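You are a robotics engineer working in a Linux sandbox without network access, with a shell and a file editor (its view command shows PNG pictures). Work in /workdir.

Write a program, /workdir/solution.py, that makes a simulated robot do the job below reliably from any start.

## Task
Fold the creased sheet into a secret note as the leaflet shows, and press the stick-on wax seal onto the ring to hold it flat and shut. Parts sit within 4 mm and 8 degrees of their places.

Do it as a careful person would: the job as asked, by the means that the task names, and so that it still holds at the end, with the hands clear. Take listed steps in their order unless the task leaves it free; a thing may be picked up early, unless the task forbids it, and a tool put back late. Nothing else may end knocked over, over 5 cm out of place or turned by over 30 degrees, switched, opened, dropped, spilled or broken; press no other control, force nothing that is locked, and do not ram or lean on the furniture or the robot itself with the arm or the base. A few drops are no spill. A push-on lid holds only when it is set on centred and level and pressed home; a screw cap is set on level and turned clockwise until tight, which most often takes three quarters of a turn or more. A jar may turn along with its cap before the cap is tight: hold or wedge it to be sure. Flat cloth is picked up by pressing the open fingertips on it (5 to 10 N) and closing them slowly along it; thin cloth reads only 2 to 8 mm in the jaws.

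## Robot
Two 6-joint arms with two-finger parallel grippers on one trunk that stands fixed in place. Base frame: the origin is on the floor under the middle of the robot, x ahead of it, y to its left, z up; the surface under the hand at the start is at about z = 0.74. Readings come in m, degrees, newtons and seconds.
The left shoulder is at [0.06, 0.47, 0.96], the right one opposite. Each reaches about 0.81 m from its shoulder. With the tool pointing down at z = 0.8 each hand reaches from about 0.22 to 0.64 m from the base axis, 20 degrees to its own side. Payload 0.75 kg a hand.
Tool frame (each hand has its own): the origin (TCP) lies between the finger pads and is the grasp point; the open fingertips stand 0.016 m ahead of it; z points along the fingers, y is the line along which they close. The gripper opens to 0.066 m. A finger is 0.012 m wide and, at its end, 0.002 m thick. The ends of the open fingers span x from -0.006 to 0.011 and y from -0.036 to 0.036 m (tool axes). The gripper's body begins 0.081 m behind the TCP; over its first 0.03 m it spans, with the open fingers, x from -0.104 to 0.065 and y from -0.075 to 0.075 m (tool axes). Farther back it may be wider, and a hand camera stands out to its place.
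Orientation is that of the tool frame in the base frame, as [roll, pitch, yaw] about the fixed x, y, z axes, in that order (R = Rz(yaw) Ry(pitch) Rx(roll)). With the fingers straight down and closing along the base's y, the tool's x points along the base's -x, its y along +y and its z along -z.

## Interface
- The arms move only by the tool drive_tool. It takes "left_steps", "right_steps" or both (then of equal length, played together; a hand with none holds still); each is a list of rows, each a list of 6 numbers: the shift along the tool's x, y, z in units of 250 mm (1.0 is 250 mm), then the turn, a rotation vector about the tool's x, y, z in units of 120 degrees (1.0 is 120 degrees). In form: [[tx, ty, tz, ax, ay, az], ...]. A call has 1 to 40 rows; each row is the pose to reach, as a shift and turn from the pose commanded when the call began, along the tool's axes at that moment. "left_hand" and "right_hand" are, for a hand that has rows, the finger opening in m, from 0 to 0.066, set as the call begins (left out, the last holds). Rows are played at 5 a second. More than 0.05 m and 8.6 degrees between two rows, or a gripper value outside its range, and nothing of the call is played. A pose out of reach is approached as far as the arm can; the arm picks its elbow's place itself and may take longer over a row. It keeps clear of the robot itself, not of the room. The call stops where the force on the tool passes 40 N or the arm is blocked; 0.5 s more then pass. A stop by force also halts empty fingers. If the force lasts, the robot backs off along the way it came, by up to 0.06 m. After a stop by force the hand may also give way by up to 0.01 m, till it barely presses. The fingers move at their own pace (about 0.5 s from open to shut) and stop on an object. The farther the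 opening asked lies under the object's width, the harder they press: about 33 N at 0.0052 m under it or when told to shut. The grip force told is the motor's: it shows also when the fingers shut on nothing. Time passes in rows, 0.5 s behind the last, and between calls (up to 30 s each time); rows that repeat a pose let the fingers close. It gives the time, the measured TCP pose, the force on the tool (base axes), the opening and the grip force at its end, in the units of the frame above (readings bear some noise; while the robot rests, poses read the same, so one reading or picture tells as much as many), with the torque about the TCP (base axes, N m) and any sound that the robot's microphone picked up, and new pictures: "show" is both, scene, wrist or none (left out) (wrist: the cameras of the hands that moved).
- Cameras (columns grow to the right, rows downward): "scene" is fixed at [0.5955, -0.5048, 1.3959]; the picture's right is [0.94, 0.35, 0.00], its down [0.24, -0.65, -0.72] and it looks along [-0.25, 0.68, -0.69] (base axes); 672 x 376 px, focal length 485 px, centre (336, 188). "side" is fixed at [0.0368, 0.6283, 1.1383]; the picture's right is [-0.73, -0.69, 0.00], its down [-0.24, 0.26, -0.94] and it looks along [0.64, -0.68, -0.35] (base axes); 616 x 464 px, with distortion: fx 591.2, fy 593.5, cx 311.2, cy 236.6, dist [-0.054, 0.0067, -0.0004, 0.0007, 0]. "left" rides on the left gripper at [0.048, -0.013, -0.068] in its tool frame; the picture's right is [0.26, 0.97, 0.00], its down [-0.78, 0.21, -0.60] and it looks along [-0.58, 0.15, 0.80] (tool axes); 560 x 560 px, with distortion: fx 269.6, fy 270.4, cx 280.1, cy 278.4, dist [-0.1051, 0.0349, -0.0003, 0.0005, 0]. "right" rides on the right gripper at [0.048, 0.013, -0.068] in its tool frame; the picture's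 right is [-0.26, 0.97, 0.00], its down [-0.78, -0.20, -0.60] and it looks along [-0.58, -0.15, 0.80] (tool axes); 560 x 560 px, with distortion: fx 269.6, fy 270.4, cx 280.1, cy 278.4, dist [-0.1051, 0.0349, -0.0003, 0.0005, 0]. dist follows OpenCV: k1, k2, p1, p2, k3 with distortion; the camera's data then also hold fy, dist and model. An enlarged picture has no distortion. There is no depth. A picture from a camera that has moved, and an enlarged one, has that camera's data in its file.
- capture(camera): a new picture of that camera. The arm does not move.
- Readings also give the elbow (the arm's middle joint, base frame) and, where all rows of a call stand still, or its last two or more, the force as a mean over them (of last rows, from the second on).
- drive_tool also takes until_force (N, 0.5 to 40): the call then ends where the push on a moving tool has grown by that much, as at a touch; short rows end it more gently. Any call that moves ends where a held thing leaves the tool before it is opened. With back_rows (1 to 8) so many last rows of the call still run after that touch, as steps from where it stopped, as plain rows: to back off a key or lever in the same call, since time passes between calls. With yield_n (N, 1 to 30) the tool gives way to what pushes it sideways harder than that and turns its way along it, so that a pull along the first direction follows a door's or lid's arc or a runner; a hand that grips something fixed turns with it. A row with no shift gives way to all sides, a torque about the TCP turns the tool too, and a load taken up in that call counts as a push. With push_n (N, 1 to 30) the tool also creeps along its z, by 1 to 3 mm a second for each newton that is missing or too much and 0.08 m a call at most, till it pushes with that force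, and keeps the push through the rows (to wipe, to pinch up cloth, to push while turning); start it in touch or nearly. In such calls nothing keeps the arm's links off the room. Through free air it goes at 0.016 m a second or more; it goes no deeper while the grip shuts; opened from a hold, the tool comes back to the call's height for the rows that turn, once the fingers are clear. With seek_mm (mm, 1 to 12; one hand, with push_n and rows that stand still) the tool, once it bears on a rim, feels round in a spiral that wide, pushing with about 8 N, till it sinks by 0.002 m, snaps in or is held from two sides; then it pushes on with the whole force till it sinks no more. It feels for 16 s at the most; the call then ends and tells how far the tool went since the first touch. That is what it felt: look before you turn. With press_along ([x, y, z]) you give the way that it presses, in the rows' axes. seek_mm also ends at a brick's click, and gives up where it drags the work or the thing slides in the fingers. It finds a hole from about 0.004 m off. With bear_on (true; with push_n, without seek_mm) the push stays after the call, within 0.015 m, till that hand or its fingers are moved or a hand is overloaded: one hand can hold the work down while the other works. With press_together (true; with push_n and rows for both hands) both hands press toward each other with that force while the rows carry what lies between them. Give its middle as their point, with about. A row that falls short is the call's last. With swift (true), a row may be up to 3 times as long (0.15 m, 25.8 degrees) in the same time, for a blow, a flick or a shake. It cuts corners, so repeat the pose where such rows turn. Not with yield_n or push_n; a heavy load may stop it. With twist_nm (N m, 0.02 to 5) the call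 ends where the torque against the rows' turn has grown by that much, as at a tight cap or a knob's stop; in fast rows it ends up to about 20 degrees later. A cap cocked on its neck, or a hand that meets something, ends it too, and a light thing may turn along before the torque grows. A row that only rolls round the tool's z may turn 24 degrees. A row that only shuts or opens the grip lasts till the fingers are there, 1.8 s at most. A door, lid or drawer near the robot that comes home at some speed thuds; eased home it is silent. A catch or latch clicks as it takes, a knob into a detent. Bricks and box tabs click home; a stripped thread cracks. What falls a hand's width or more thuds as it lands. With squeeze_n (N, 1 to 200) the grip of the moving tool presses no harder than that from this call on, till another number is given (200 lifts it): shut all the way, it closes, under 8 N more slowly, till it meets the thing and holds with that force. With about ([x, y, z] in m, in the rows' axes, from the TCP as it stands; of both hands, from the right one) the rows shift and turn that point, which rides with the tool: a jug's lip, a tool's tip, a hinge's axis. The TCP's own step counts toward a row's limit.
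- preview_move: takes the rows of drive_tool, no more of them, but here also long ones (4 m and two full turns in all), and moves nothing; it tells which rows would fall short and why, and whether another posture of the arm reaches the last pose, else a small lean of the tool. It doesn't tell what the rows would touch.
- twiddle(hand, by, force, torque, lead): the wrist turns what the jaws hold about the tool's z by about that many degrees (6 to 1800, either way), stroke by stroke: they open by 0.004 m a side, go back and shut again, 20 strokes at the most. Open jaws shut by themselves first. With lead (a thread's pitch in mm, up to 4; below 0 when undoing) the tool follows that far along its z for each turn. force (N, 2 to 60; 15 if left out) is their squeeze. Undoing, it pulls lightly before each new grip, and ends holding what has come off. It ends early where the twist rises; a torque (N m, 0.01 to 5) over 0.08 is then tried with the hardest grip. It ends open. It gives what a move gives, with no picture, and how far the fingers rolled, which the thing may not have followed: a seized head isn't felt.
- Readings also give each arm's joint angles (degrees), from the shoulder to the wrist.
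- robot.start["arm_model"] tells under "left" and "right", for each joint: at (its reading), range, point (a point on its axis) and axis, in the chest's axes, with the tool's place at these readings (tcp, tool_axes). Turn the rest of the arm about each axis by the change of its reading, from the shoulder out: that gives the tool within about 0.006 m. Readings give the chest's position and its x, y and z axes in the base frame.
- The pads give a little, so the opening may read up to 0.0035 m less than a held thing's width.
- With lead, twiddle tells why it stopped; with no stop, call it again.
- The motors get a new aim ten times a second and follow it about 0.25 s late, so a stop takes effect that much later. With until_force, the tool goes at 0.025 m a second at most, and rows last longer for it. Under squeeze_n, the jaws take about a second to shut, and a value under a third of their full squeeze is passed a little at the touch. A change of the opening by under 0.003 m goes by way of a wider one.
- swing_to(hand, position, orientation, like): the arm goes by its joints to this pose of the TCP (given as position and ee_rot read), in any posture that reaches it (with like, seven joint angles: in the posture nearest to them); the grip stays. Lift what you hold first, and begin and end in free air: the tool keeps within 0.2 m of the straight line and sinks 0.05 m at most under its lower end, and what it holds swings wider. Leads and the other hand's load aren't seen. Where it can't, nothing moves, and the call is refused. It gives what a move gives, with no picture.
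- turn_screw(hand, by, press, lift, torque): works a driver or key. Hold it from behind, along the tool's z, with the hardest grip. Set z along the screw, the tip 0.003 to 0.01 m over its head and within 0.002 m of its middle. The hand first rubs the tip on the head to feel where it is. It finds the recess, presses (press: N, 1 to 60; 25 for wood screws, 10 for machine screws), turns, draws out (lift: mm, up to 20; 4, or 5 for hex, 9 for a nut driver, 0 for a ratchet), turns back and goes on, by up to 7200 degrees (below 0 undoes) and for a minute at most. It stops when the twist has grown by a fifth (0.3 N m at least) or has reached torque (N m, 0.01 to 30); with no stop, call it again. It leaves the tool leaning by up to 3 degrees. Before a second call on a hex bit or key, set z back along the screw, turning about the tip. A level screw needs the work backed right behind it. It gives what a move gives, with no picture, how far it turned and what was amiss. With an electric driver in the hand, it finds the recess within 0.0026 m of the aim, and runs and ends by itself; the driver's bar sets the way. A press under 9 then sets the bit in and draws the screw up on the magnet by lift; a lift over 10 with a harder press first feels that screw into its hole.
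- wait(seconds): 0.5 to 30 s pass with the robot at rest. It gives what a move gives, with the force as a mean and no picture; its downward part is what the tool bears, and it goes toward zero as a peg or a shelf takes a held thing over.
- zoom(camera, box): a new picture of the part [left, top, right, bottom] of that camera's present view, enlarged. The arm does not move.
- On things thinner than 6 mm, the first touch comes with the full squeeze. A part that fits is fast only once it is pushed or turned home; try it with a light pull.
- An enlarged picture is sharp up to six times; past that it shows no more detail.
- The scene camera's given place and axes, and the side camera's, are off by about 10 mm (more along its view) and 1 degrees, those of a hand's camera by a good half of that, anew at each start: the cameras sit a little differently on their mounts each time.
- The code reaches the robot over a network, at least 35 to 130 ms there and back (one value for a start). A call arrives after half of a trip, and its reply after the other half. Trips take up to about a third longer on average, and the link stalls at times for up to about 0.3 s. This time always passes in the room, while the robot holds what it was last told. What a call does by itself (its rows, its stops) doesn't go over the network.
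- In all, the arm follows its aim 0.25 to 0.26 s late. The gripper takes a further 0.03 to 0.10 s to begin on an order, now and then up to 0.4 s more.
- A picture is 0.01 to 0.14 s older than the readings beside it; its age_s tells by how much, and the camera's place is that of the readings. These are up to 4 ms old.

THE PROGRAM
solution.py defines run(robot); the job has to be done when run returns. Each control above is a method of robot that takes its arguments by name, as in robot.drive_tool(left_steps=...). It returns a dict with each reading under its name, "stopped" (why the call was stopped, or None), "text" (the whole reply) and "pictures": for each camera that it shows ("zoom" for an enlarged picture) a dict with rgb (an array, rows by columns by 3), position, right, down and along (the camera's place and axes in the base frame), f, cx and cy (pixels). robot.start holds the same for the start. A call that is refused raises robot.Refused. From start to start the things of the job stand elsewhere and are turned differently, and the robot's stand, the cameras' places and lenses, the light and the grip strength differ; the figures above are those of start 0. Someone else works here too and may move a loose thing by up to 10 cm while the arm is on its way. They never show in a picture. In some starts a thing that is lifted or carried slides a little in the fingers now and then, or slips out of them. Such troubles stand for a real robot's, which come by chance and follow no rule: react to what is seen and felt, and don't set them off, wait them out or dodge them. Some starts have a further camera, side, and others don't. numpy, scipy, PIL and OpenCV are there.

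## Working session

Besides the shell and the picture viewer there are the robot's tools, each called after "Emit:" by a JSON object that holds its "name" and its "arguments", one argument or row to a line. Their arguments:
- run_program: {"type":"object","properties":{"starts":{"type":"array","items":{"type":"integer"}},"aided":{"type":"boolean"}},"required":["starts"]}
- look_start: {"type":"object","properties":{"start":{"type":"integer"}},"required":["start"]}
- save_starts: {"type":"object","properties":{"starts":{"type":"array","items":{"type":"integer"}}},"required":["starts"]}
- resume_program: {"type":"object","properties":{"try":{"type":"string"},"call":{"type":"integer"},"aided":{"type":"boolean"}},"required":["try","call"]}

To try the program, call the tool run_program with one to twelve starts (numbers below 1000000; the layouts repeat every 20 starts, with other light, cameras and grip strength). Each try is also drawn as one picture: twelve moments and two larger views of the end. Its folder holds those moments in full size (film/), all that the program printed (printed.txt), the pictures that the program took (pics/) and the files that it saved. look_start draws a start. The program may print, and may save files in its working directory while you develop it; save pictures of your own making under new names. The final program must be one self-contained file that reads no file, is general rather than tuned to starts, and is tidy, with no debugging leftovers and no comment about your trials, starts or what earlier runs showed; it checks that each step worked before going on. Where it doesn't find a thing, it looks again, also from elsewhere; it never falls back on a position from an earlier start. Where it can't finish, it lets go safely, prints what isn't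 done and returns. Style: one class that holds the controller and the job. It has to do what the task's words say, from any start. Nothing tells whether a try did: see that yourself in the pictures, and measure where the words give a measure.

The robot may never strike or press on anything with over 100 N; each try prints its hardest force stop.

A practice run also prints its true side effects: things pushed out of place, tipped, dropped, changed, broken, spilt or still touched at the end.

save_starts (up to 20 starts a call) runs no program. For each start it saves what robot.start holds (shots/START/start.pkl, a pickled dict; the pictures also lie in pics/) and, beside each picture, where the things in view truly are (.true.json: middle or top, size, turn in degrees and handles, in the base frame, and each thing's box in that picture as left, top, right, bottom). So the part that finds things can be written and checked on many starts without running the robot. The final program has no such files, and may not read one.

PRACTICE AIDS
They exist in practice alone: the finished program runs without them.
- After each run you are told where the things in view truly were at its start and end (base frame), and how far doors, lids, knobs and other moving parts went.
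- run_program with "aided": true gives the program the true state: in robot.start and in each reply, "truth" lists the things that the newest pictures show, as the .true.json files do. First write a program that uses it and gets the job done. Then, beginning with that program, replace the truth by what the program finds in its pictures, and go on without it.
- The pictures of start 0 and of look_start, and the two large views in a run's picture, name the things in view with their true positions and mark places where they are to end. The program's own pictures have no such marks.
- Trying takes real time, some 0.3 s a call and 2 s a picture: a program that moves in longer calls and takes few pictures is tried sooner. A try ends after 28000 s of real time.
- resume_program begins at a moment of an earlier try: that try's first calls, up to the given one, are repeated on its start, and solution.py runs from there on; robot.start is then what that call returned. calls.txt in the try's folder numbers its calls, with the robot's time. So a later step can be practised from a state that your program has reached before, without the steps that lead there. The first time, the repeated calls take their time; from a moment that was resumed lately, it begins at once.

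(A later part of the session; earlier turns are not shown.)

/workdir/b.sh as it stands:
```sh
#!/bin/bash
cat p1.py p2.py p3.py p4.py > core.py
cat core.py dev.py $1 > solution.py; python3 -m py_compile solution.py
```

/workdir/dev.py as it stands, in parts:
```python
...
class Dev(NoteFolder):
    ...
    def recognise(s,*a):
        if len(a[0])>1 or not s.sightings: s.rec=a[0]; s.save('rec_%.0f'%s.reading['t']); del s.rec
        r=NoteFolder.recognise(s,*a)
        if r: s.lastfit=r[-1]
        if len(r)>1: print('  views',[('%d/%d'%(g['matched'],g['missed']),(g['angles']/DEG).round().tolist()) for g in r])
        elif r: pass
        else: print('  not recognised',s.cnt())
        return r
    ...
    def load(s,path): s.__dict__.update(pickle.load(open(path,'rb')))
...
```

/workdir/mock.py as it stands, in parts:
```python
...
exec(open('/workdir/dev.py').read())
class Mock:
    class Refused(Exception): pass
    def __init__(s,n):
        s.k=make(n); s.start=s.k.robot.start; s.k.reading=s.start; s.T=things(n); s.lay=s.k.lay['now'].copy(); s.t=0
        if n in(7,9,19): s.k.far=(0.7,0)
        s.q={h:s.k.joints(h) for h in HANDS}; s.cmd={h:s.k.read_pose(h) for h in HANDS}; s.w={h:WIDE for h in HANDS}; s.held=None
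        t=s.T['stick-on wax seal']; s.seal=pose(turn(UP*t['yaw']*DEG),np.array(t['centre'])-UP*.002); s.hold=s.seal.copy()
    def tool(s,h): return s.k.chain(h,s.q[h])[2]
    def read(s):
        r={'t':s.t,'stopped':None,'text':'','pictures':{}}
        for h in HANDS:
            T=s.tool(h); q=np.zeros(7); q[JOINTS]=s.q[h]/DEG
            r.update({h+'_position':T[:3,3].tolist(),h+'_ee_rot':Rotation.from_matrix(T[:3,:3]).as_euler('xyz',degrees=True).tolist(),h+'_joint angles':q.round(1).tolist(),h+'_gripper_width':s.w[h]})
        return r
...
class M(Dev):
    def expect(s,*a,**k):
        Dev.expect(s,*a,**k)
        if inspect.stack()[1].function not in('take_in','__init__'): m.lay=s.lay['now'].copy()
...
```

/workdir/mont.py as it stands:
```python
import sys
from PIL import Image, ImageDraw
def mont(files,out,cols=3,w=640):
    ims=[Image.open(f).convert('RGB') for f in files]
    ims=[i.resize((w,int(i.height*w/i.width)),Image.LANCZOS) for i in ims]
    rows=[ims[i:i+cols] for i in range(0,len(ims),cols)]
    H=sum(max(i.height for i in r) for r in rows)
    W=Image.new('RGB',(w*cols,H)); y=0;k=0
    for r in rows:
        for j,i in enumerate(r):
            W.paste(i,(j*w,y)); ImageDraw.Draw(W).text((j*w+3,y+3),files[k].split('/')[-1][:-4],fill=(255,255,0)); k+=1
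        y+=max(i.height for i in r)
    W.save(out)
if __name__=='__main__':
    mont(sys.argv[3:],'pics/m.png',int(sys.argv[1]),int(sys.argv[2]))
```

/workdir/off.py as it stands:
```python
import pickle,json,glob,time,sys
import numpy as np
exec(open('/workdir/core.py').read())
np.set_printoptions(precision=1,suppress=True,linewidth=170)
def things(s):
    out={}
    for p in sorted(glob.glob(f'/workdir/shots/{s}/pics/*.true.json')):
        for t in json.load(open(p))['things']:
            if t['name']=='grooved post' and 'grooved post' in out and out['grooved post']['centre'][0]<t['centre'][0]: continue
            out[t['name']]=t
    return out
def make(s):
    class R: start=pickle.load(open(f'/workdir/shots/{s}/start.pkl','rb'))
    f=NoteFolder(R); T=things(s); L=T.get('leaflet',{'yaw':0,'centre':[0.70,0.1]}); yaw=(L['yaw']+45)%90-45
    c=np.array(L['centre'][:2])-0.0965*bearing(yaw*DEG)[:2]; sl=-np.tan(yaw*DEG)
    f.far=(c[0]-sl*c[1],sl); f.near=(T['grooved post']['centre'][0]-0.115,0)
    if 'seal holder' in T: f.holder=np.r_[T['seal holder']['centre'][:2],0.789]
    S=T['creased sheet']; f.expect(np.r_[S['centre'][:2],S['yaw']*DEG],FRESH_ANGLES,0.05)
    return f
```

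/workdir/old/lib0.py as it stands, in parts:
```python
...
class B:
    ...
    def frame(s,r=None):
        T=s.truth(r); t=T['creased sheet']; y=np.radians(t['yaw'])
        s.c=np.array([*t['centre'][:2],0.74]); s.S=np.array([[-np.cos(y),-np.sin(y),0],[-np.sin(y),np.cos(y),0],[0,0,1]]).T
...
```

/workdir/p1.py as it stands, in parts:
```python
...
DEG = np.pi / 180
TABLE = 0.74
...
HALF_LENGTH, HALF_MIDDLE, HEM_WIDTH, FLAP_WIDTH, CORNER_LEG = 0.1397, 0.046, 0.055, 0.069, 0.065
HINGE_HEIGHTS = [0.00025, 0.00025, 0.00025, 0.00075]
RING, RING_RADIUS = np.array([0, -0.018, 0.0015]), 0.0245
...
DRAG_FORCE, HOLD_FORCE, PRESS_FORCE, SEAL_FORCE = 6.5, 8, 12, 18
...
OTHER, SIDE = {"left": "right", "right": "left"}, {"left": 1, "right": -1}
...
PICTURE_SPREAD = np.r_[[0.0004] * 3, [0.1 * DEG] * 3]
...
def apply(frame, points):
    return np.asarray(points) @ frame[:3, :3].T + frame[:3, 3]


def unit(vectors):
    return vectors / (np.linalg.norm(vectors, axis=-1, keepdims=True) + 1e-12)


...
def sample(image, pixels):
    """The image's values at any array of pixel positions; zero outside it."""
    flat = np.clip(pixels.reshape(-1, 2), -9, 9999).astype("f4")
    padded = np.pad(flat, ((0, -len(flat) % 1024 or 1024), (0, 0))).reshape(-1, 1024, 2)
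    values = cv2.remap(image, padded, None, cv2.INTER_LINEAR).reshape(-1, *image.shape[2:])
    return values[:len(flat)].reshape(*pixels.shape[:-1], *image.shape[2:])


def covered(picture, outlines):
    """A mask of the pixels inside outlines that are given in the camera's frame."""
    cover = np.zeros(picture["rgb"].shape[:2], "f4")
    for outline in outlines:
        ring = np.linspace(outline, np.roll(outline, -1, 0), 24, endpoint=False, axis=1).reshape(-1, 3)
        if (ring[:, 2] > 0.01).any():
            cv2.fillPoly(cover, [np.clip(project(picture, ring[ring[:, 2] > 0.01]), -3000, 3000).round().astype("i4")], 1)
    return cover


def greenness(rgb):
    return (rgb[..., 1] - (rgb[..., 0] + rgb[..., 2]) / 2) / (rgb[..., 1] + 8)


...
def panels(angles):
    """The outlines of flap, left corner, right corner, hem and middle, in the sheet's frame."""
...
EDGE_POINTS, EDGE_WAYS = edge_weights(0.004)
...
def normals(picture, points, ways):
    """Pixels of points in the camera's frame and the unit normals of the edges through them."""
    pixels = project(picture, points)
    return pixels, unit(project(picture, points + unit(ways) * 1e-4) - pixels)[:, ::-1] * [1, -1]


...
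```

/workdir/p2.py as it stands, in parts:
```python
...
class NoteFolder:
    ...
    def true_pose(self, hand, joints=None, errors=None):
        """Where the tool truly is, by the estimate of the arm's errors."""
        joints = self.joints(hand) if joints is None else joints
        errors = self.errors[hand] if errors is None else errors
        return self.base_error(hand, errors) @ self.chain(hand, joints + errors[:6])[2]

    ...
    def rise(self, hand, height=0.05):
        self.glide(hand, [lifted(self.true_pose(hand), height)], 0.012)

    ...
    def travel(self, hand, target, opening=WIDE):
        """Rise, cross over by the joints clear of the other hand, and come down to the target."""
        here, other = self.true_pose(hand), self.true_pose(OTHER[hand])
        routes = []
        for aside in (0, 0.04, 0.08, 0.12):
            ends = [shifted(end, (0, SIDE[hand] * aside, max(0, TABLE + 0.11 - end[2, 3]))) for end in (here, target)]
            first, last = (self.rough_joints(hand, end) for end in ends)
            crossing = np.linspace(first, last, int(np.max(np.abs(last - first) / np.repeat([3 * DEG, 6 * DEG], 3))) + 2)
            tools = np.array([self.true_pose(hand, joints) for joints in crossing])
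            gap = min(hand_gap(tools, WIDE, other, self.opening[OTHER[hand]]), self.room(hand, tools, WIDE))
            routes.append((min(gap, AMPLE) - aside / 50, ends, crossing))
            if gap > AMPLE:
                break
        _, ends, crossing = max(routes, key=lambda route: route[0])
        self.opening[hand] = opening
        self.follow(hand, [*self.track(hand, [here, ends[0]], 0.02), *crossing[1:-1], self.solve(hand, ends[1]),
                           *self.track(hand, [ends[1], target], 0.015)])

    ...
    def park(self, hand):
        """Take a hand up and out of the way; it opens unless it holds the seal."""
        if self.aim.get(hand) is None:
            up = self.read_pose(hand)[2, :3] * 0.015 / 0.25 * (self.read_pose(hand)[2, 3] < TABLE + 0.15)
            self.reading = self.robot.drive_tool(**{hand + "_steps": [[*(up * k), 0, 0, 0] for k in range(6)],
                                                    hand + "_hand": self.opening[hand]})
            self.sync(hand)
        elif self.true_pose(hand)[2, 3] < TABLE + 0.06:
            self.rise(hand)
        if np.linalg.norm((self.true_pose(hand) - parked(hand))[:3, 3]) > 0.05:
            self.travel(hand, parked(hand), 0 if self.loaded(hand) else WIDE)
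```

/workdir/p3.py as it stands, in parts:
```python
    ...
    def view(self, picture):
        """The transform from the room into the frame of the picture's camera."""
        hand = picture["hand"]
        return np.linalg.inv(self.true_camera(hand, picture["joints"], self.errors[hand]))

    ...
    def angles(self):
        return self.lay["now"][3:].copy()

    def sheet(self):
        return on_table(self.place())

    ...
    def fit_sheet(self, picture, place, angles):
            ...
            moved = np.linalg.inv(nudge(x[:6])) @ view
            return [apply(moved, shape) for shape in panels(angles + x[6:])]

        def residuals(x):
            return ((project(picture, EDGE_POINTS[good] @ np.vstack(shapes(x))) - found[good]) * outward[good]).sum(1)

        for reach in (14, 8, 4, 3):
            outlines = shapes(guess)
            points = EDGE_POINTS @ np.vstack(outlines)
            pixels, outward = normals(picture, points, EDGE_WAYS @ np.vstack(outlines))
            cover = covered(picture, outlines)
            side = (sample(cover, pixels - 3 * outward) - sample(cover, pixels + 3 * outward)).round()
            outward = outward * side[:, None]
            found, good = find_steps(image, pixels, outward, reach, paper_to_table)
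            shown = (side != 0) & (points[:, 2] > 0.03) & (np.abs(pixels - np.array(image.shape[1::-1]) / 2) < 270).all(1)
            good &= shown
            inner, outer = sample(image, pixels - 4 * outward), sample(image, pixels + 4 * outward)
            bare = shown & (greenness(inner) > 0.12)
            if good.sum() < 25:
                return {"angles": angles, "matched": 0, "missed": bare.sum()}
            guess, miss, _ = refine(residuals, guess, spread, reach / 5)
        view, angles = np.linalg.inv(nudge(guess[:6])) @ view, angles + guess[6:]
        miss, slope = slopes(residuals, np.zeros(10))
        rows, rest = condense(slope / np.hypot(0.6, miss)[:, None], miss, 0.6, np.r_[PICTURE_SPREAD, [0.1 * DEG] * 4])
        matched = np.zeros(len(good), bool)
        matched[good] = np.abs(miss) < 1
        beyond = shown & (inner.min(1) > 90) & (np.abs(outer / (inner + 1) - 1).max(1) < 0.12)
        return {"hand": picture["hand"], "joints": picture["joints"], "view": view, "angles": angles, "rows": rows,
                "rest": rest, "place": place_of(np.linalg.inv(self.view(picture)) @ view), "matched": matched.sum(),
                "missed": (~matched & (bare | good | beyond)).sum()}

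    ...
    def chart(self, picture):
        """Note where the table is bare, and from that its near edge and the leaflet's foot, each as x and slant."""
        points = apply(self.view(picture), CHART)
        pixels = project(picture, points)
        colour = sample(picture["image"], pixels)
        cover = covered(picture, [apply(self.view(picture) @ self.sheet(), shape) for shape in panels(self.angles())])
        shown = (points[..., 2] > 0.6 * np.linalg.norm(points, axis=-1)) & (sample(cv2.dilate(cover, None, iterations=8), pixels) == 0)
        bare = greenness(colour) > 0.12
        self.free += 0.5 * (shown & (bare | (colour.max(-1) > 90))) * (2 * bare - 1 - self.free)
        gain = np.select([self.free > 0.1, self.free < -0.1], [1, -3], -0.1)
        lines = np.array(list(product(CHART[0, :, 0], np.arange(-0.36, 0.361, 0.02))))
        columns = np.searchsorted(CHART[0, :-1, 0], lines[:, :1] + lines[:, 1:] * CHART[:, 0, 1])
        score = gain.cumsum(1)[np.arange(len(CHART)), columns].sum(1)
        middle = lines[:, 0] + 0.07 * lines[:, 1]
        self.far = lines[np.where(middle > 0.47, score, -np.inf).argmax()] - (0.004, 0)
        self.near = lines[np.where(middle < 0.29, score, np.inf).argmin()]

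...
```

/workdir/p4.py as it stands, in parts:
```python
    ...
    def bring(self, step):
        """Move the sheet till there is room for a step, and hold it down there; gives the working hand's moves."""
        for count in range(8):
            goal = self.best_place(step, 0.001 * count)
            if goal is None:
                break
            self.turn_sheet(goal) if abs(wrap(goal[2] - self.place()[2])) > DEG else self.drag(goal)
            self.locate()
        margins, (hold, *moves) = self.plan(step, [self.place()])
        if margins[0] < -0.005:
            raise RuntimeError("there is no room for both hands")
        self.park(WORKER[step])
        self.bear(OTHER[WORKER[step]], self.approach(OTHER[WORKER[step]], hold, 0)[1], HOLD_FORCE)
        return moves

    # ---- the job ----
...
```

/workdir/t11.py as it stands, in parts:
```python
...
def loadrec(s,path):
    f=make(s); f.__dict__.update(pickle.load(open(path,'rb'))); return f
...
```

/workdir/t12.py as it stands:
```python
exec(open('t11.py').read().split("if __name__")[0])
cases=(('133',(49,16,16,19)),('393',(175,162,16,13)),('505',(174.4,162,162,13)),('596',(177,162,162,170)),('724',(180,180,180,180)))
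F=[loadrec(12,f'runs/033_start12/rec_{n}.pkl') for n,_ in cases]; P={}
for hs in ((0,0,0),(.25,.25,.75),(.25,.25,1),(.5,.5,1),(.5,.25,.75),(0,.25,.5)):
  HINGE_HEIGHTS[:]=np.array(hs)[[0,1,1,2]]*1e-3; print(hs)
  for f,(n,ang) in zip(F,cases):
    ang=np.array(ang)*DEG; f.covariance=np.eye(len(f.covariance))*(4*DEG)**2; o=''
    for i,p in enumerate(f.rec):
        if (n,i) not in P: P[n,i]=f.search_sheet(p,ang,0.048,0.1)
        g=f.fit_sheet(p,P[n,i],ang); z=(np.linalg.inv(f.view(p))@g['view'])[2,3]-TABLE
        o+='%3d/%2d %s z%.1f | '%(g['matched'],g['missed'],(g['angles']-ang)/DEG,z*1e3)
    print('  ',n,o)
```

```bash
cd /workdir; python3 - <<'E'
p=open('p1.py').read()
a=p.index('def covered('); b=p.index('def greenness')
open('mock.py','w').write(open('mock.py').read()) if False else None
m=open('mock.py').read().replace("class Mock:",p[a:b]+"class Mock:"); open('mock.py','w').write(m)
p=p[:a]+'''def covered(outlines, rays):
    """Whether rays from the camera pass through any of some convex outlines, all in the camera's frame."""
    walls = [np.cross(outline, np.roll(outline, -1, 0)) * np.sign(np.linalg.det(outline[:3])) for outline in outlines]
    return np.any([(rays @ wall.T > 0).all(-1) for wall in walls], 0)


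'''+p[b:]
p=p.replace("HINGE_HEIGHTS = [0.00025,","HINGE_HEIGHTS = [0.00035,")
open('p1.py','w').write(p)
p=open('p3.py').read()
p=p.replace('''            points = EDGE_POINTS @ np.vstack(outlines)
            pixels, outward = normals(picture, points, EDGE_WAYS @ np.vstack(outlines))
            cover = covered(picture, outlines)
            side = (sample(cover, pixels - 3 * outward) - sample(cover, pixels + 3 * outward)).round()
''','''            points, ways = EDGE_POINTS @ np.vstack(outlines), EDGE_WAYS @ np.vstack(outlines)
            pixels, outward = normals(picture, points, ways)
            beside = 0.0015 * unit(np.cross(points, ways))
            side = covered(outlines, unit(points) + beside) * 1 - covered(outlines, unit(points) - beside)
''')
p=p.replace('''        cover = covered(picture, [apply(self.view(picture) @ self.sheet(), shape) for shape in panels(self.angles())])
        shown = (points[..., 2] > 0.6 * np.linalg.norm(points, axis=-1)) & (sample(cv2.dilate(cover, None, iterations=8), pixels) == 0)
''','''        outlines = [apply(self.view(picture) @ self.sheet(), shape * (1.07, 1.12, 1)) for shape in panels(self.angles())]
        shown = (unit(points)[..., 2] > 0.6) & ~covered(outlines, points)
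''')
p=p.replace("np.r_[PICTURE_SPREAD, [0.1 * DEG] * 4])","np.r_[PICTURE_SPREAD, 0.1 * DEG + np.abs(angles) / 200])")
open('p3.py','w').write(p)
p=open('p2.py').read()
p=p.replace('''        here, other = self.true_pose(hand), self.true_pose(OTHER[hand])
        routes = []
''','''        if self.true_pose(hand)[2, 3] < TABLE + 0.05:
            self.rise(hand)
        here, other, routes = self.true_pose(hand), self.true_pose(OTHER[hand]), []
''')
p=p.replace('''        elif self.true_pose(hand)[2, 3] < TABLE + 0.06:
            self.rise(hand)
''','')
open('p2.py','w').write(p)
p=open('p4.py').read()
p=p.replace('''hold, 0)[1], HOLD_FORCE)
''','''hold, 0)[1], HOLD_FORCE)
        self.expect(shift=0.002, bend=5 * DEG)
''')
open('p4.py','w').write(p)
E
./b.sh; sed -i 's/^for hs in .*/for hs in ((.35,.25,.75),(.5,.25,.75)):/' t12.py; python3 t12.py
```

```text
(0.35, 0.25, 0.75)
   133 169/ 0 [1.  0.7 0.8 0.5] z-0.0 | 165/ 0 [0.1 1.  0.1 1. ] z0.2 | 
   393 176/ 4 [-0.8  0.7 -0.8  0.6] z-0.1 | 148/ 3 [-0.5  0.  -0.6 -0.8] z-1.4 | 
   505 168/ 8 [-2.5  0.4  1.2  0. ] z0.2 | 150/ 0 [-0.7  0.  -0.  -0.4] z-0.9 | 
   596 106/ 7 [-2.2  1.4  0.9  0.6] z0.5 | 137/ 0 [-0.4  0.  -0.   0.5] z1.6 | 
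   724  89/ 1 [ 0.1  0.   0.  -0.2] z-0.7 | 136/ 0 [-0.5  0.  -0.1  0.2] z1.3 | 
(0.5, 0.25, 0.75)
   133 169/ 0 [0.8 0.6 0.7 0.6] z-0.0 | 165/ 4 [0.1 1.  0.1 1. ] z0.0 | 
   393 175/ 5 [-0.3  0.7 -0.3  0.8] z-0.1 | 148/ 3 [-0.3  0.  -0.6 -1. ] z-1.6 | 
   505 168/ 8 [-1.8  0.3  1.2  0.3] z0.2 | 150/ 0 [-0.3  0.  -0.  -0.5] z-1.0 | 
   596 105/ 9 [-1.6  1.3  0.8  0.4] z0.4 | 139/ 0 [-0.7  0.  -0.   0.4] z1.4 | 
   724  90/ 5 [ 0.8  0.  -0.1 -0.3] z-1.7 | 135/ 0 [-0.3  0.  -0.1  0.1] z1.1 | 
```

```bash
cd /workdir; sed -i "s/s.rec=a\[0\];/s.rec=[{k:v for k,v in p.items() if k!='image'} for p in a[0]];/" dev.py
python3 - <<'E'
p=open('off.py').read()
p+='''def loadrec(s,path):
    f=make(s%20); f.__dict__.update(pickle.load(open(path,'rb')))
    for p in getattr(f,'rec',()): p['image']=p['rgb'].astype('f4')
    return f
'''
open('off.py','w').write(p)
E
./b.sh; cat > sm.sh <<'E'
#!/bin/bash
# short summary of the latest run (or run $1)
n=${1:-$(ls -d runs/* | tail -1 | cut -c6-8)}; for d in runs/${n}_*; do echo "== $d"; grep -v "  confirm\|views\| locate\|calibrate\|find_seal\|bring" $d/log.txt | cut -c1-${2:-150}; done
E
chmod +x sm.sh
```

```text
(no output)
```

Emit:
{"name": "run_program", "arguments": {
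  "starts": [20,27,36,37],
  "aided": true
}}

```text
start 20: the program ran to its end; ended at 226 s after 97 calls; force stops 0; side effects: none; picture: runs/034_start20/film.png
truly, at the start (base frame, m): creased sheet middle [0.486, 0.108, 0.74], turned 97.0 degrees; stick-on wax seal middle [0.503, -0.147, 0.787], turned -65.0 degrees; creased sheet hem middle [0.414, 0.099, 0.749], turned to 19.9 degrees (shut 180.0, open 0.0); creased sheet right corner middle [0.563, 0.236, 0.751], turned to -16.0 degrees (shut -180.0, open 0.0); plywood wall middle [0.366, -0.755, 0.783], turned -90.0 degrees; slotted wall middle [0.328, -0.755, 0.783], turned -90.0 degrees; plywood wall middle [0.404, -0.755, 0.783], turned -90.0 degrees; creased sheet front flap middle [0.561, 0.117, 0.75], turned to 17.8 degrees (shut 180.0, open 0.0); plywood wall middle [0.442, -0.755, 0.783], turned -90.0 degrees; post box base middle [0.435, -0.57, 0.75], turned -90.0 degrees; leaflet middle [0.728, 0.113, 0.873], turned -86.0 degrees; creased sheet left corner middle [0.592, 0.003, 0.751], turned to -16.0 degrees (shut -180.0, open 0.0); grooved post middle [0.315, -0.43, 0.785], turned -90.0 degrees; grooved post middle [0.38, -0.43, 0.785], turned -90.0 degrees; seal holder middle [0.531, -0.133, 0.762], turned -65.0 degrees; grooved post middle [0.315, -0.365, 0.785], turned 0.0 degrees
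truly, at the end (base frame, m): creased sheet middle [0.412, 0.051, 0.74], turned 55.0 degrees; stick-on wax seal middle [0.503, -0.147, 0.787], turned -65.0 degrees; grooved post middle [0.315, -0.365, 0.785], turned 0.0 degrees; grooved post middle [0.38, -0.365, 0.785], turned 180.0 degrees; grooved post middle [0.315, -0.43, 0.785], turned -90.0 degrees; grooved post middle [0.38, -0.43, 0.785], turned -90.0 degrees; post box roof middle [0.51, -0.395, 0.765], turned -90.0 degrees; creased sheet hem middle [0.355, 0.091, 0.752], turned to 26.2 degrees (shut 180.0, open 0.0); creased sheet left corner middle [0.421, -0.099, 0.751], turned to -14.4 degrees (shut -180.0, open 0.0); seal holder middle [0.531, -0.133, 0.762], turned -65.0 degrees; post box base middle [0.435, -0.57, 0.75], turned -90.0 degrees; creased sheet right corner middle [0.556, 0.094, 0.751], turned to -14.4 degrees (shut -180.0, open 0.0); creased sheet front flap middle [0.474, 0.007, 0.75], turned to 17.9 degrees (shut 180.0, open 0.0)
truly, parts that move: creased sheet hem turns from 180 (shut) to 0 (open) degrees: 19.9 at the start, 19.9 to 49.9 on the way, 26.2 at the end; creased sheet right corner turns from -180 (shut) to 0 (open) degrees: -16 at the start, -16.2 to -9.5 on the way, -14.4 at the end; creased sheet front flap turns from 180 (shut) to 0 (open) degrees: 17.8 at the start, 16.6 to 21.1 on the way, 17.9 at the end; creased sheet left corner turns from -180 (shut) to 0 (open) degrees: -16 at the start, -16.2 to -9.9 on the way, -14.4 at the end

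start 27: the program ran to its end; ended at 727 s after 342 calls; force stops 0; side effects: wj note on the floor; picture: runs/034_start27/film.png
truly, at the start (base frame, m): creased sheet middle [0.48, 0.078, 0.74], turned 172.0 degrees; stick-on wax seal middle [0.493, -0.181, 0.787], turned -78.0 degrees; seal holder middle [0.523, -0.175, 0.762], turned -78.0 degrees; grooved post middle [0.365, -0.365, 0.785], turned 0.0 degrees; grooved post middle [0.43, -0.365, 0.785], turned 180.0 degrees; creased sheet right corner middle [0.377, 0.187, 0.751], turned to -16.0 degrees (shut -180.0, open 0.0); creased sheet hem middle [0.47, 0.008, 0.749], turned to 19.9 degrees (shut 180.0, open 0.0); grooved post middle [0.365, -0.43, 0.785], turned -90.0 degrees; grooved post middle [0.43, -0.43, 0.785], turned -90.0 degrees; creased sheet front flap middle [0.491, 0.154, 0.75], turned to 17.8 degrees (shut 180.0, open 0.0); post box roof middle [0.56, -0.395, 0.765], turned -90.0 degrees; creased sheet left corner middle [0.61, 0.154, 0.751], turned to -16.0 degrees (shut -180.0, open 0.0)
truly, at the end (base frame, m): creased sheet middle [0.284, 0.281, 0.0], turned 149.0 degrees; stick-on wax seal middle [0.493, -0.181, 0.787], turned -78.0 degrees; grooved post middle [0.365, -0.365, 0.785], turned 0.0 degrees; grooved post middle [0.43, -0.365, 0.785], turned 180.0 degrees; grooved post middle [0.365, -0.43, 0.785], turned -90.0 degrees; grooved post middle [0.43, -0.43, 0.785], turned -90.0 degrees; seal holder middle [0.523, -0.175, 0.762], turned -78.0 degrees; post box roof middle [0.56, -0.395, 0.765], turned -90.0 degrees; post box base middle [0.485, -0.57, 0.75], turned -90.0 degrees
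truly, parts that move: creased sheet right corner turns from -180 (shut) to 0 (open) degrees: -16 at the start, -180.1 to -15.9 on the way, -162.3 at the end; creased sheet hem turns from 180 (shut) to 0 (open) degrees: 19.9 at the start, 19.2 to 19.9 on the way, 19.4 at the end; creased sheet front flap turns from 180 (shut) to 0 (open) degrees: 17.8 at the start, 17.8 to 180.1 on the way, 174.1 at the end; creased sheet left corner turns from -180 (shut) to 0 (open) degrees: -16 at the start, -180.1 to -16 on the way, -175.2 at the end

start 36: the program ran to its end; ended at 333 s after 153 calls; force stops 0; side effects: none; picture: runs/034_start36/film.png
truly, at the start (base frame, m): creased sheet middle [0.364, 0.035, 0.74], turned -91.0 degrees; stick-on wax seal middle [0.319, -0.231, 0.787], turned -114.0 degrees; seal holder middle [0.348, -0.244, 0.762], turned -114.0 degrees; creased sheet front flap middle [0.289, 0.037, 0.75], turned to 17.8 degrees (shut 180.0, open 0.0); grooved post middle [0.33, -0.465, 0.785], turned 180.0 degrees; creased sheet hem middle [0.436, 0.034, 0.749], turned to 19.9 degrees (shut 180.0, open 0.0); creased sheet left corner middle [0.274, 0.155, 0.751], turned to -16.0 degrees (shut -180.0, open 0.0); grooved post middle [0.265, -0.465, 0.785], turned 0.0 degrees; creased sheet right corner middle [0.269, -0.08, 0.751], turned to -16.0 degrees (shut -180.0, open 0.0); post box roof middle [0.46, -0.495, 0.765], turned -90.0 degrees; leaflet middle [0.614, -0.008, 0.873], turned -79.0 degrees; grooved post middle [0.33, -0.53, 0.785], turned -90.0 degrees; grooved post middle [0.265, -0.53, 0.785], turned -90.0 degrees
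truly, at the end (base frame, m): creased sheet middle [0.396, 0.002, 0.74], turned -91.0 degrees; stick-on wax seal middle [0.319, -0.231, 0.787], turned -114.0 degrees; seal holder middle [0.348, -0.244, 0.762], turned -114.0 degrees; grooved post middle [0.33, -0.465, 0.785], turned 180.0 degrees; grooved post middle [0.265, -0.465, 0.785], turned 0.0 degrees; grooved post middle [0.33, -0.53, 0.785], turned -90.0 degrees; creased sheet left corner middle [0.306, 0.121, 0.75], turned to -16.0 degrees (shut -180.0, open 0.0); grooved post middle [0.265, -0.53, 0.785], turned -90.0 degrees; creased sheet right corner middle [0.3, -0.114, 0.75], turned to -16.0 degrees (shut -180.0, open 0.0); post box roof middle [0.46, -0.495, 0.765], turned -90.0 degrees; creased sheet front flap middle [0.32, 0.003, 0.75], turned to 17.6 degrees (shut 180.0, open 0.0); creased sheet hem middle [0.467, 0.0, 0.75], turned to 21.8 degrees (shut 180.0, open 0.0); post box base middle [0.385, -0.67, 0.75], turned -90.0 degrees; leaflet middle [0.614, -0.008, 0.873], turned -79.0 degrees
truly, parts that move: creased sheet front flap turns from 180 (shut) to 0 (open) degrees: 17.8 at the start, 17.6 to 17.8 on the way, 17.6 at the end; creased sheet hem turns from 180 (shut) to 0 (open) degrees: 19.9 at the start, 19.9 to 22.3 on the way, 21.8 at the end; creased sheet left corner turns from -180 (shut) to 0 (open) degrees: -16 at the start, -16 to -16 on the way, -16 at the end; creased sheet right corner turns from -180 (shut) to 0 (open) degrees: -16 at the start, -16 to -16 on the way, -16 at the end

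start 37: the program ran to its end; ended at 244 s after 115 calls; force stops 0; side effects: none; picture: runs/034_start37/film.png
truly, at the start (base frame, m): creased sheet middle [0.383, 0.138, 0.74], turned 93.0 degrees; stick-on wax seal middle [0.443, -0.168, 0.787], turned -80.0 degrees; creased sheet right corner middle [0.47, 0.26, 0.751], turned to -16.0 degrees (shut -180.0, open 0.0); seal holder middle [0.474, -0.163, 0.762], turned -80.0 degrees; creased sheet front flap middle [0.459, 0.142, 0.75], turned to 17.8 degrees (shut 180.0, open 0.0); creased sheet hem middle [0.312, 0.135, 0.749], turned to 19.9 degrees (shut 180.0, open 0.0); creased sheet left corner middle [0.482, 0.026, 0.751], turned to -16.0 degrees (shut -180.0, open 0.0); grooved post middle [0.315, -0.415, 0.785], turned 0.0 degrees; grooved post middle [0.38, -0.415, 0.785], turned 180.0 degrees; leaflet middle [0.719, 0.061, 0.873], turned -74.0 degrees; grooved post middle [0.315, -0.48, 0.785], turned -90.0 degrees; grooved post middle [0.38, -0.48, 0.785], turned -90.0 degrees
truly, at the end (base frame, m): creased sheet middle [0.416, 0.086, 0.74], turned 59.0 degrees; stick-on wax seal middle [0.443, -0.168, 0.787], turned -80.0 degrees; grooved post middle [0.315, -0.415, 0.785], turned 0.0 degrees; grooved post middle [0.38, -0.415, 0.785], turned 180.0 degrees; grooved post middle [0.315, -0.48, 0.785], turned -90.0 degrees; grooved post middle [0.38, -0.48, 0.785], turned -90.0 degrees; creased sheet hem middle [0.355, 0.123, 0.752], turned to 24.8 degrees (shut 180.0, open 0.0); seal holder middle [0.474, -0.163, 0.762], turned -80.0 degrees; post box roof middle [0.51, -0.445, 0.765], turned -90.0 degrees; creased sheet left corner middle [0.434, -0.062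, 0.751], turned to -14.6 degrees (shut -180.0, open 0.0); creased sheet right corner middle [0.556, 0.138, 0.751], turned to -14.6 degrees (shut -180.0, open 0.0); creased sheet front flap middle [0.481, 0.047, 0.75], turned to 17.4 degrees (shut 180.0, open 0.0); post box base middle [0.435, -0.62, 0.75], turned -90.0 degrees
truly, parts that move: creased sheet right corner turns from -180 (shut) to 0 (open) degrees: -16 at the start, -16.3 to -9.9 on the way, -14.6 at the end; creased sheet front flap turns from 180 (shut) to 0 (open) degrees: 17.8 at the start, 16.7 to 20.9 on the way, 17.4 at the end; creased sheet hem turns from 180 (shut) to 0 (open) degrees: 19.9 at the start, 19.9 to 50.3 on the way, 24.8 at the end; creased sheet left corner turns from -180 (shut) to 0 (open) degrees: -16 at the start, -16.1 to -10 on the way, -14.6 at the end
```

```bash
cd /workdir; ./sm.sh
```

```text
== runs/034_start20
t112 turn_sheet [374.  66.   0.] -> [410.  50.  54.] fold 3 | T 18 14 14 26 (412 51 55)
!! t127 confirm RuntimeError('the sheet has been moved') | T 18 14 14 26 (412 51 55)
!! t141 confirm RuntimeError('the sheet has been moved') | T 18 14 14 26 (412 51 55)
!! t154 confirm RuntimeError('the sheet has been moved') | T 18 14 14 26 (412 51 55)
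!! t168 confirm RuntimeError('the sheet has been moved') | T 18 14 14 26 (412 51 55)
!! t181 confirm RuntimeError('the sheet has been moved') | T 18 14 14 26 (412 51 55)
!! t194 confirm RuntimeError('the sheet has been moved') | T 18 14 14 26 (412 51 55)
!! t208 confirm RuntimeError('the sheet has been moved') | T 18 14 14 26 (412 51 55)
!! t221 confirm RuntimeError('the sheet has been moved') | T 18 14 14 26 (412 51 55)
Not done: front flap, left corner, right corner, hem, seal (the sheet has been moved).
END t226 | T 18 14 14 26 (412 51 55) | TS [0.503, -0.147, 0.787] -65.0 0 real 129
== runs/034_start27
  not recognised 230/0
t118 turn_sheet [446.  34.   0.] -> [422.  66.   0.] fold 0 | T 50 16 16 19 (417 85 1)
t203 fold 0 | T 175 16 16 19 (417 83 0)
t288 fold 1 | T 180 95 16 19 (416 78 3)
  new lay, surprise 273 139/7 E [173.  96.  11.  20.] [422.  77.   3.] | T 175 95 16 19 (415 78 3)
t370 fold 1 | T 180 162 16 19 (413 77 3)
t410 drag [338.  178.    2.6] | T 175 162 16 19 (332 175 4)
!! t429 bear RuntimeError('the right hand was stopped: out of reach') | T 180 162 16 19 (332 175 4)
  new lay, surprise 213 141/3 E [173. 162.  12.  20.] [338. 163.   4.] | T 175 162 16 19 (329 165 5)
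t505 fold 2 | T 180 162 162 19 (329 162 5)
!! t546 confirm RuntimeError('the sheet has been moved') | T - - - - (284 281 149)
  not recognised 0/93
  not recognised 0/91
  not recognised 0/112
  not recognised 0/32
  not recognised 0/92
  not recognised 0/93
  not recognised 0/93
  not recognised 0/111
  not recognised 0/36
  not recognised 0/13
  not recognised 0/93
  not recognised 0/93
  not recognised 0/107
  not recognised 0/37
  not recognised 0/83
  not recognised 0/94
  not recognised 0/91
  not recognised 0/125
  not recognised 0/35
  not recognised 0/92
  not recognised 0/93
  not recognised 0/93
  not recognised 0/131
  not recognised 0/32
  not recognised 0/90
  not recognised 0/93
  not recognised 0/93
  not recognised 0/116
  not recognised 0/31
  not recognised 0/92
  not recognised 0/93
  not recognised 0/91
  not recognised 0/110
  not recognised 0/39
  not recognised 0/92
Not done: hem, seal (the sheet was not found).
END t727 | T - - - - (284 281 149) | TS [0.493, -0.181, 0.787] -78.0 0 real 384
== runs/034_start36
  not recognised 117/0
t104 drag [398.    2.  -90.9] | T 18 16 16 22 (397 -1 -91)
t104 turn_sheet [326.  34.   0.] -> [398.    2.  -90.9] fold None | T 18 16 16 22 (397 -1 -91)
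t123 drag [398.    2.  -90.9] | T 18 16 16 22 (396 1 -91)
t123 turn_sheet [338. -14.   0.] -> [398.    2.  -90.9] fold None | T 18 16 16 22 (396 1 -91)
t138 drag [398.    2.  -90.9] | T 18 16 16 22 (396 2 -91)
t138 turn_sheet [338. -14.   0.] -> [398.    2.  -90.9] fold None | T 18 16 16 22 (396 2 -91)
!! t155 confirm RuntimeError('the sheet has been moved') | T 18 16 16 22 (396 2 -91)
!! t179 confirm RuntimeError('the sheet has been moved') | T 18 16 16 22 (396 2 -91)
!! t204 confirm RuntimeError('the sheet has been moved') | T 18 16 16 22 (396 2 -91)
!! t228 confirm RuntimeError('the sheet has been moved') | T 18 16 16 22 (396 2 -91)
!! t253 confirm RuntimeError('the sheet has been moved') | T 18 16 16 22 (396 2 -91)
!! t278 confirm RuntimeError('the sheet has been moved') | T 18 16 16 22 (396 2 -91)
!! t302 confirm RuntimeError('the sheet has been moved') | T 18 16 16 22 (396 2 -91)
!! t326 confirm RuntimeError('the sheet has been moved') | T 18 16 16 22 (396 2 -91)
Not done: front flap, left corner, right corner, hem, seal (the sheet has been moved).
END t333 | T 18 16 16 22 (396 2 -91) | TS [0.319, -0.231, 0.787] -114.0 0 real 170
== runs/034_start37
!! t90 confirm RuntimeError('the sheet has been moved') | T 18 16 16 20 (383 138 93)
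t112 drag [434.  114.   92.5] | T 18 16 16 20 (431 110 92)
t112 turn_sheet [338.  98.   0.] -> [434.  114.   92.5] fold None | T 18 16 16 20 (431 110 92)
t136 turn_sheet [374.  66.   0.] -> [410.   82.   57.5] fold 3 | T 18 14 14 26 (420 84 59)
t159 drag [410.   82.   58.4] | T 17 15 15 25 (416 86 59)
t159 turn_sheet [374.  66.   0.] -> [410.   82.1  58.4] fold None | T 17 15 15 25 (416 86 59)
!! t167 confirm RuntimeError('the sheet has been moved') | T 17 15 15 25 (416 86 59)
!! t179 confirm RuntimeError('the sheet has been moved') | T 17 15 15 25 (416 86 59)
!! t191 confirm RuntimeError('the sheet has been moved') | T 17 15 15 25 (416 86 59)
!! t203 confirm RuntimeError('the sheet has been moved') | T 17 15 15 25 (416 86 59)
!! t215 confirm RuntimeError('the sheet has been moved') | T 17 15 15 25 (416 86 59)
!! t228 confirm RuntimeError('the sheet has been moved') | T 17 15 15 25 (416 86 59)
!! t240 confirm RuntimeError('the sheet has been moved') | T 17 15 15 25 (416 86 59)
Not done: front flap, left corner, right corner, hem, seal (the sheet has been moved).
END t244 | T 17 15 15 25 (416 86 59) | TS [0.443, -0.168, 0.787] -80.0 0 real 141
```

```bash
cd /workdir; for s in 20 36 37; do echo == $s; grep -A1 "confirm Runtime" runs/034_start$s/log.txt | grep "  confirm" | head -2; grep calibrate runs/034_start$s/log.txt | cut -c1-130; done; sed -n 1,48p runs/034_start27/log.txt | cut -c1-150
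```

```text
== 20
  confirm left 61/44 sur -1 d [0. 0. 0.]
  confirm left 59/48 sur -1 d [0. 0. 0.]
t50 calibrate left n7 fingers 5 far [624. -20.] near [172. -80.] E [18. 16. 16. 20.] [485.  98.  96.] | T 18 16 16 20 (486 108 97)
t81 calibrate right n13 fingers 5 far [ 620. -360.] near [176. 100.] E [18. 16. 16. 20.] [492. 108.  97.] | T 18 16 16 20 (486 108
== 36
  confirm right 42/31 sur -1 d [0. 0. 0.]
  confirm right 43/30 sur -1 d [0. 0. 0.]
t51 calibrate left n7 fingers 5 far [ 496. -180.] near [104. 360.] E [17. 16. 16. 20.] [354.  31. -92.] | T 18 16 16 20 (364 35 -9
t82 calibrate right n13 fingers 5 far [ 508. -220.] near [100. 240.] E [18. 16. 16. 20.] [362.  34. -91.] | T 18 16 16 20 (364 35 
== 37
  confirm left 57/31 sur -1 d [0. 0. 0.]
  confirm left 69/49 sur -1 d [0. 0. 0.]
t49 calibrate left n7 fingers 5 far [ 640. -300.] near [196. -20.] E [18. 16. 16. 20.] [390. 145.  94.] | T 18 16 16 20 (383 138 9
t78 calibrate right n13 fingers 5 far [ 632. -300.] near [108. -60.] E [18. 16. 16. 20.] [382. 139.  93.] | T 18 16 16 20 (383 138
  not recognised 230/0
t21 locate 221/1 E [18. 16. 17. 20.] [490.  78. 171.] | T 18 16 16 20 (480 78 172)
t48 calibrate left n7 fingers 5 far [716.   0.] near [ 208. -340.] E [18. 16. 16. 19.] [490.  79. 172.] | T 18 16 16 20 (480 78 172)
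t80 calibrate right n13 fingers 5 far [716. -20.] near [ 148. -340.] E [18. 16. 16. 20.] [487.  77. 172.] | T 18 16 16 20 (480 78 172)
t82 find_seal [ 497.9 -183.   -78.4] z785 holder [ 529.2 -176.5] | TS [0.493, -0.181, 0.787] -78.0 0 
  confirm left 141/0 sur 4 d [-0.2 -0.3  0. ]
t118 turn_sheet [446.  34.   0.] -> [422.  66.   0.] fold 0 | T 50 16 16 19 (417 85 1)
  views [('141/2', [51.0, 16.0, 18.0, 20.0]), ('155/0', [50.0, 18.0, 16.0, 19.0])]
t131 locate 155/0 E [50. 16. 16. 19.] [424.  82.   1.] | T 50 16 16 19 (417 85 1)
  confirm left 100/17 sur 11 d [-0.3 -0.1  0. ]
t143 bring 0 margin 17.9 | T 50 16 16 19 (417 85 1)
  confirm right 198/10 sur 6 d [ 0.1 -0.1  0. ]
t203 fold 0 | T 175 16 16 19 (417 83 0)
  views [('176/2', [174.0, 15.0, 15.0, 21.0]), ('138/5', [174.0, 16.0, 15.0, 19.0])]
t217 locate 138/5 E [174.  15.  15.  20.] [423.  82.   0.] | T 174 16 16 19 (416 84 0)
  confirm right 68/16 sur -1 d [0. 0. 0.]
t234 bring 1 margin 17.2 | T 180 16 16 19 (415 83 0)
  confirm left 171/14 sur 10 d [0.9 1.9 0.4]
t288 fold 1 | T 180 95 16 19 (416 78 3)
  views [('189/2', [173.0, 96.0, 11.0, 20.0]), ('139/7', [174.0, 95.0, 13.0, 19.0])]
  new lay, surprise 273 139/7 E [173.  96.  11.  20.] [422.  77.   3.] | T 175 95 16 19 (415 78 3)
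t310 locate 139/7 E [173.  95.  12.  20.] [423.  76.   3.] | T 175 95 16 19 (415 78 3)
  confirm right 67/13 sur 9 d [-0.3  0.2  0.3]
t326 bring 1 margin 18.0 | T 180 95 16 19 (414 77 3)
t370 fold 1 | T 180 162 16 19 (413 77 3)
  views [('173/5', [173.0, 163.0, 12.0, 20.0]), ('139/5', [172.0, 162.0, 11.0, 19.0])]
t391 locate 139/5 E [173. 163.  12.  20.] [421.  75.   3.] | T 175 162 16 19 (413 76 3)
  confirm left 87/12 sur 13 d [-0.1  0.4  0.1]
t410 drag [338.  178.    2.6] | T 175 162 16 19 (332 175 4)
t414 locate 138/4 E [173. 163.  13.  19.] [342. 174.   4.] | T 175 162 16 19 (332 175 4)
  confirm right 79/15 sur 2 d [ 0.4 -0.6 -0.2]
!! t429 bear RuntimeError('the right hand was stopped: out of reach') | T 180 162 16 19 (332 175 4)
  new lay, surprise 213 141/3 E [173. 162.  12.  20.] [338. 163.   4.] | T 175 162 16 19 (329 165 5)
t440 locate 141/3 E [173. 162.  12.  20.] [338. 163.   4.] | T 175 162 16 19 (329 165 5)
  confirm right 54/26 sur -1 d [0. 0. 0.]
t452 bring 2 margin 20.0 | T 180 162 16 19 (328 164 5)
  confirm left 81/7 sur 7 d [1.4 0.6 0.2]
t505 fold 2 | T 180 162 162 19 (329 162 5)
  views [('143/2', [174.0, 165.0, 163.0, 20.0]), ('143/1', [174.0, 162.0, 162.0, 20.0])]
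t527 locate 143/1 E [173. 164. 163.  20.] [338. 161.   5.] | T 174 162 162 19 (329 162 5)
  confirm right 105/0 sur 22 d [0.3 0.7 0.3]
t542 bring 3 margin 20.0 | T - - - - (284 281 149)
!! t546 confirm RuntimeError('the sheet has been moved') | T - - - - (284 281 149)
  confirm left 0/155 sur -1 d [0. 0. 0.]
  not recognised 0/93
  not recognised 0/91
  not recognised 0/112
  not recognised 0/32
```

```bash
cd /workdir; last(){ ls runs/034_start$1/pics/*.png | tail -1; }; awk '$2>495 && $2<548' runs/034_start27/calls.txt | cut -c1-100; ls runs/034_start27/film; p27=$(awk '$2>505 && $2<548 && /capture/{printf "%03d\n",$1}' runs/034_start27/calls.txt); echo $p27; python3 mont.py 3 420 $(last 20) $(last 36) $(last 37) $(ls runs/034_start27/pics/*.png | tail -45 | head -3)
```

```text
234 498.0 s drive_tool
235 499.0 s drive_tool
236 500.5 s drive_tool
237 504.7 s drive_tool
238 506.6 s drive_tool
239 511.2 s drive_tool
240 512.2 s drive_tool
241 516.9 s drive_tool
242 519.5 s drive_tool
243 519.6 s capture
244 524.3 s drive_tool
245 527.1 s drive_tool
246 527.3 s capture
247 532.3 s drive_tool
248 537.0 s drive_tool
249 538.1 s drive_tool
250 538.2 s capture
251 540.2 s drive_tool
252 542.0 s drive_tool
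253 546.4 s drive_tool
254 546.6 s capture
00_0s.png
01_25s.png
02_66s.png
03_95s.png
04_131s.png
05_168s.png
06_240s.png
07_303s.png
08_382s.png
09_474s.png
10_653s.png
11_727s.png
243 246 250 254
```

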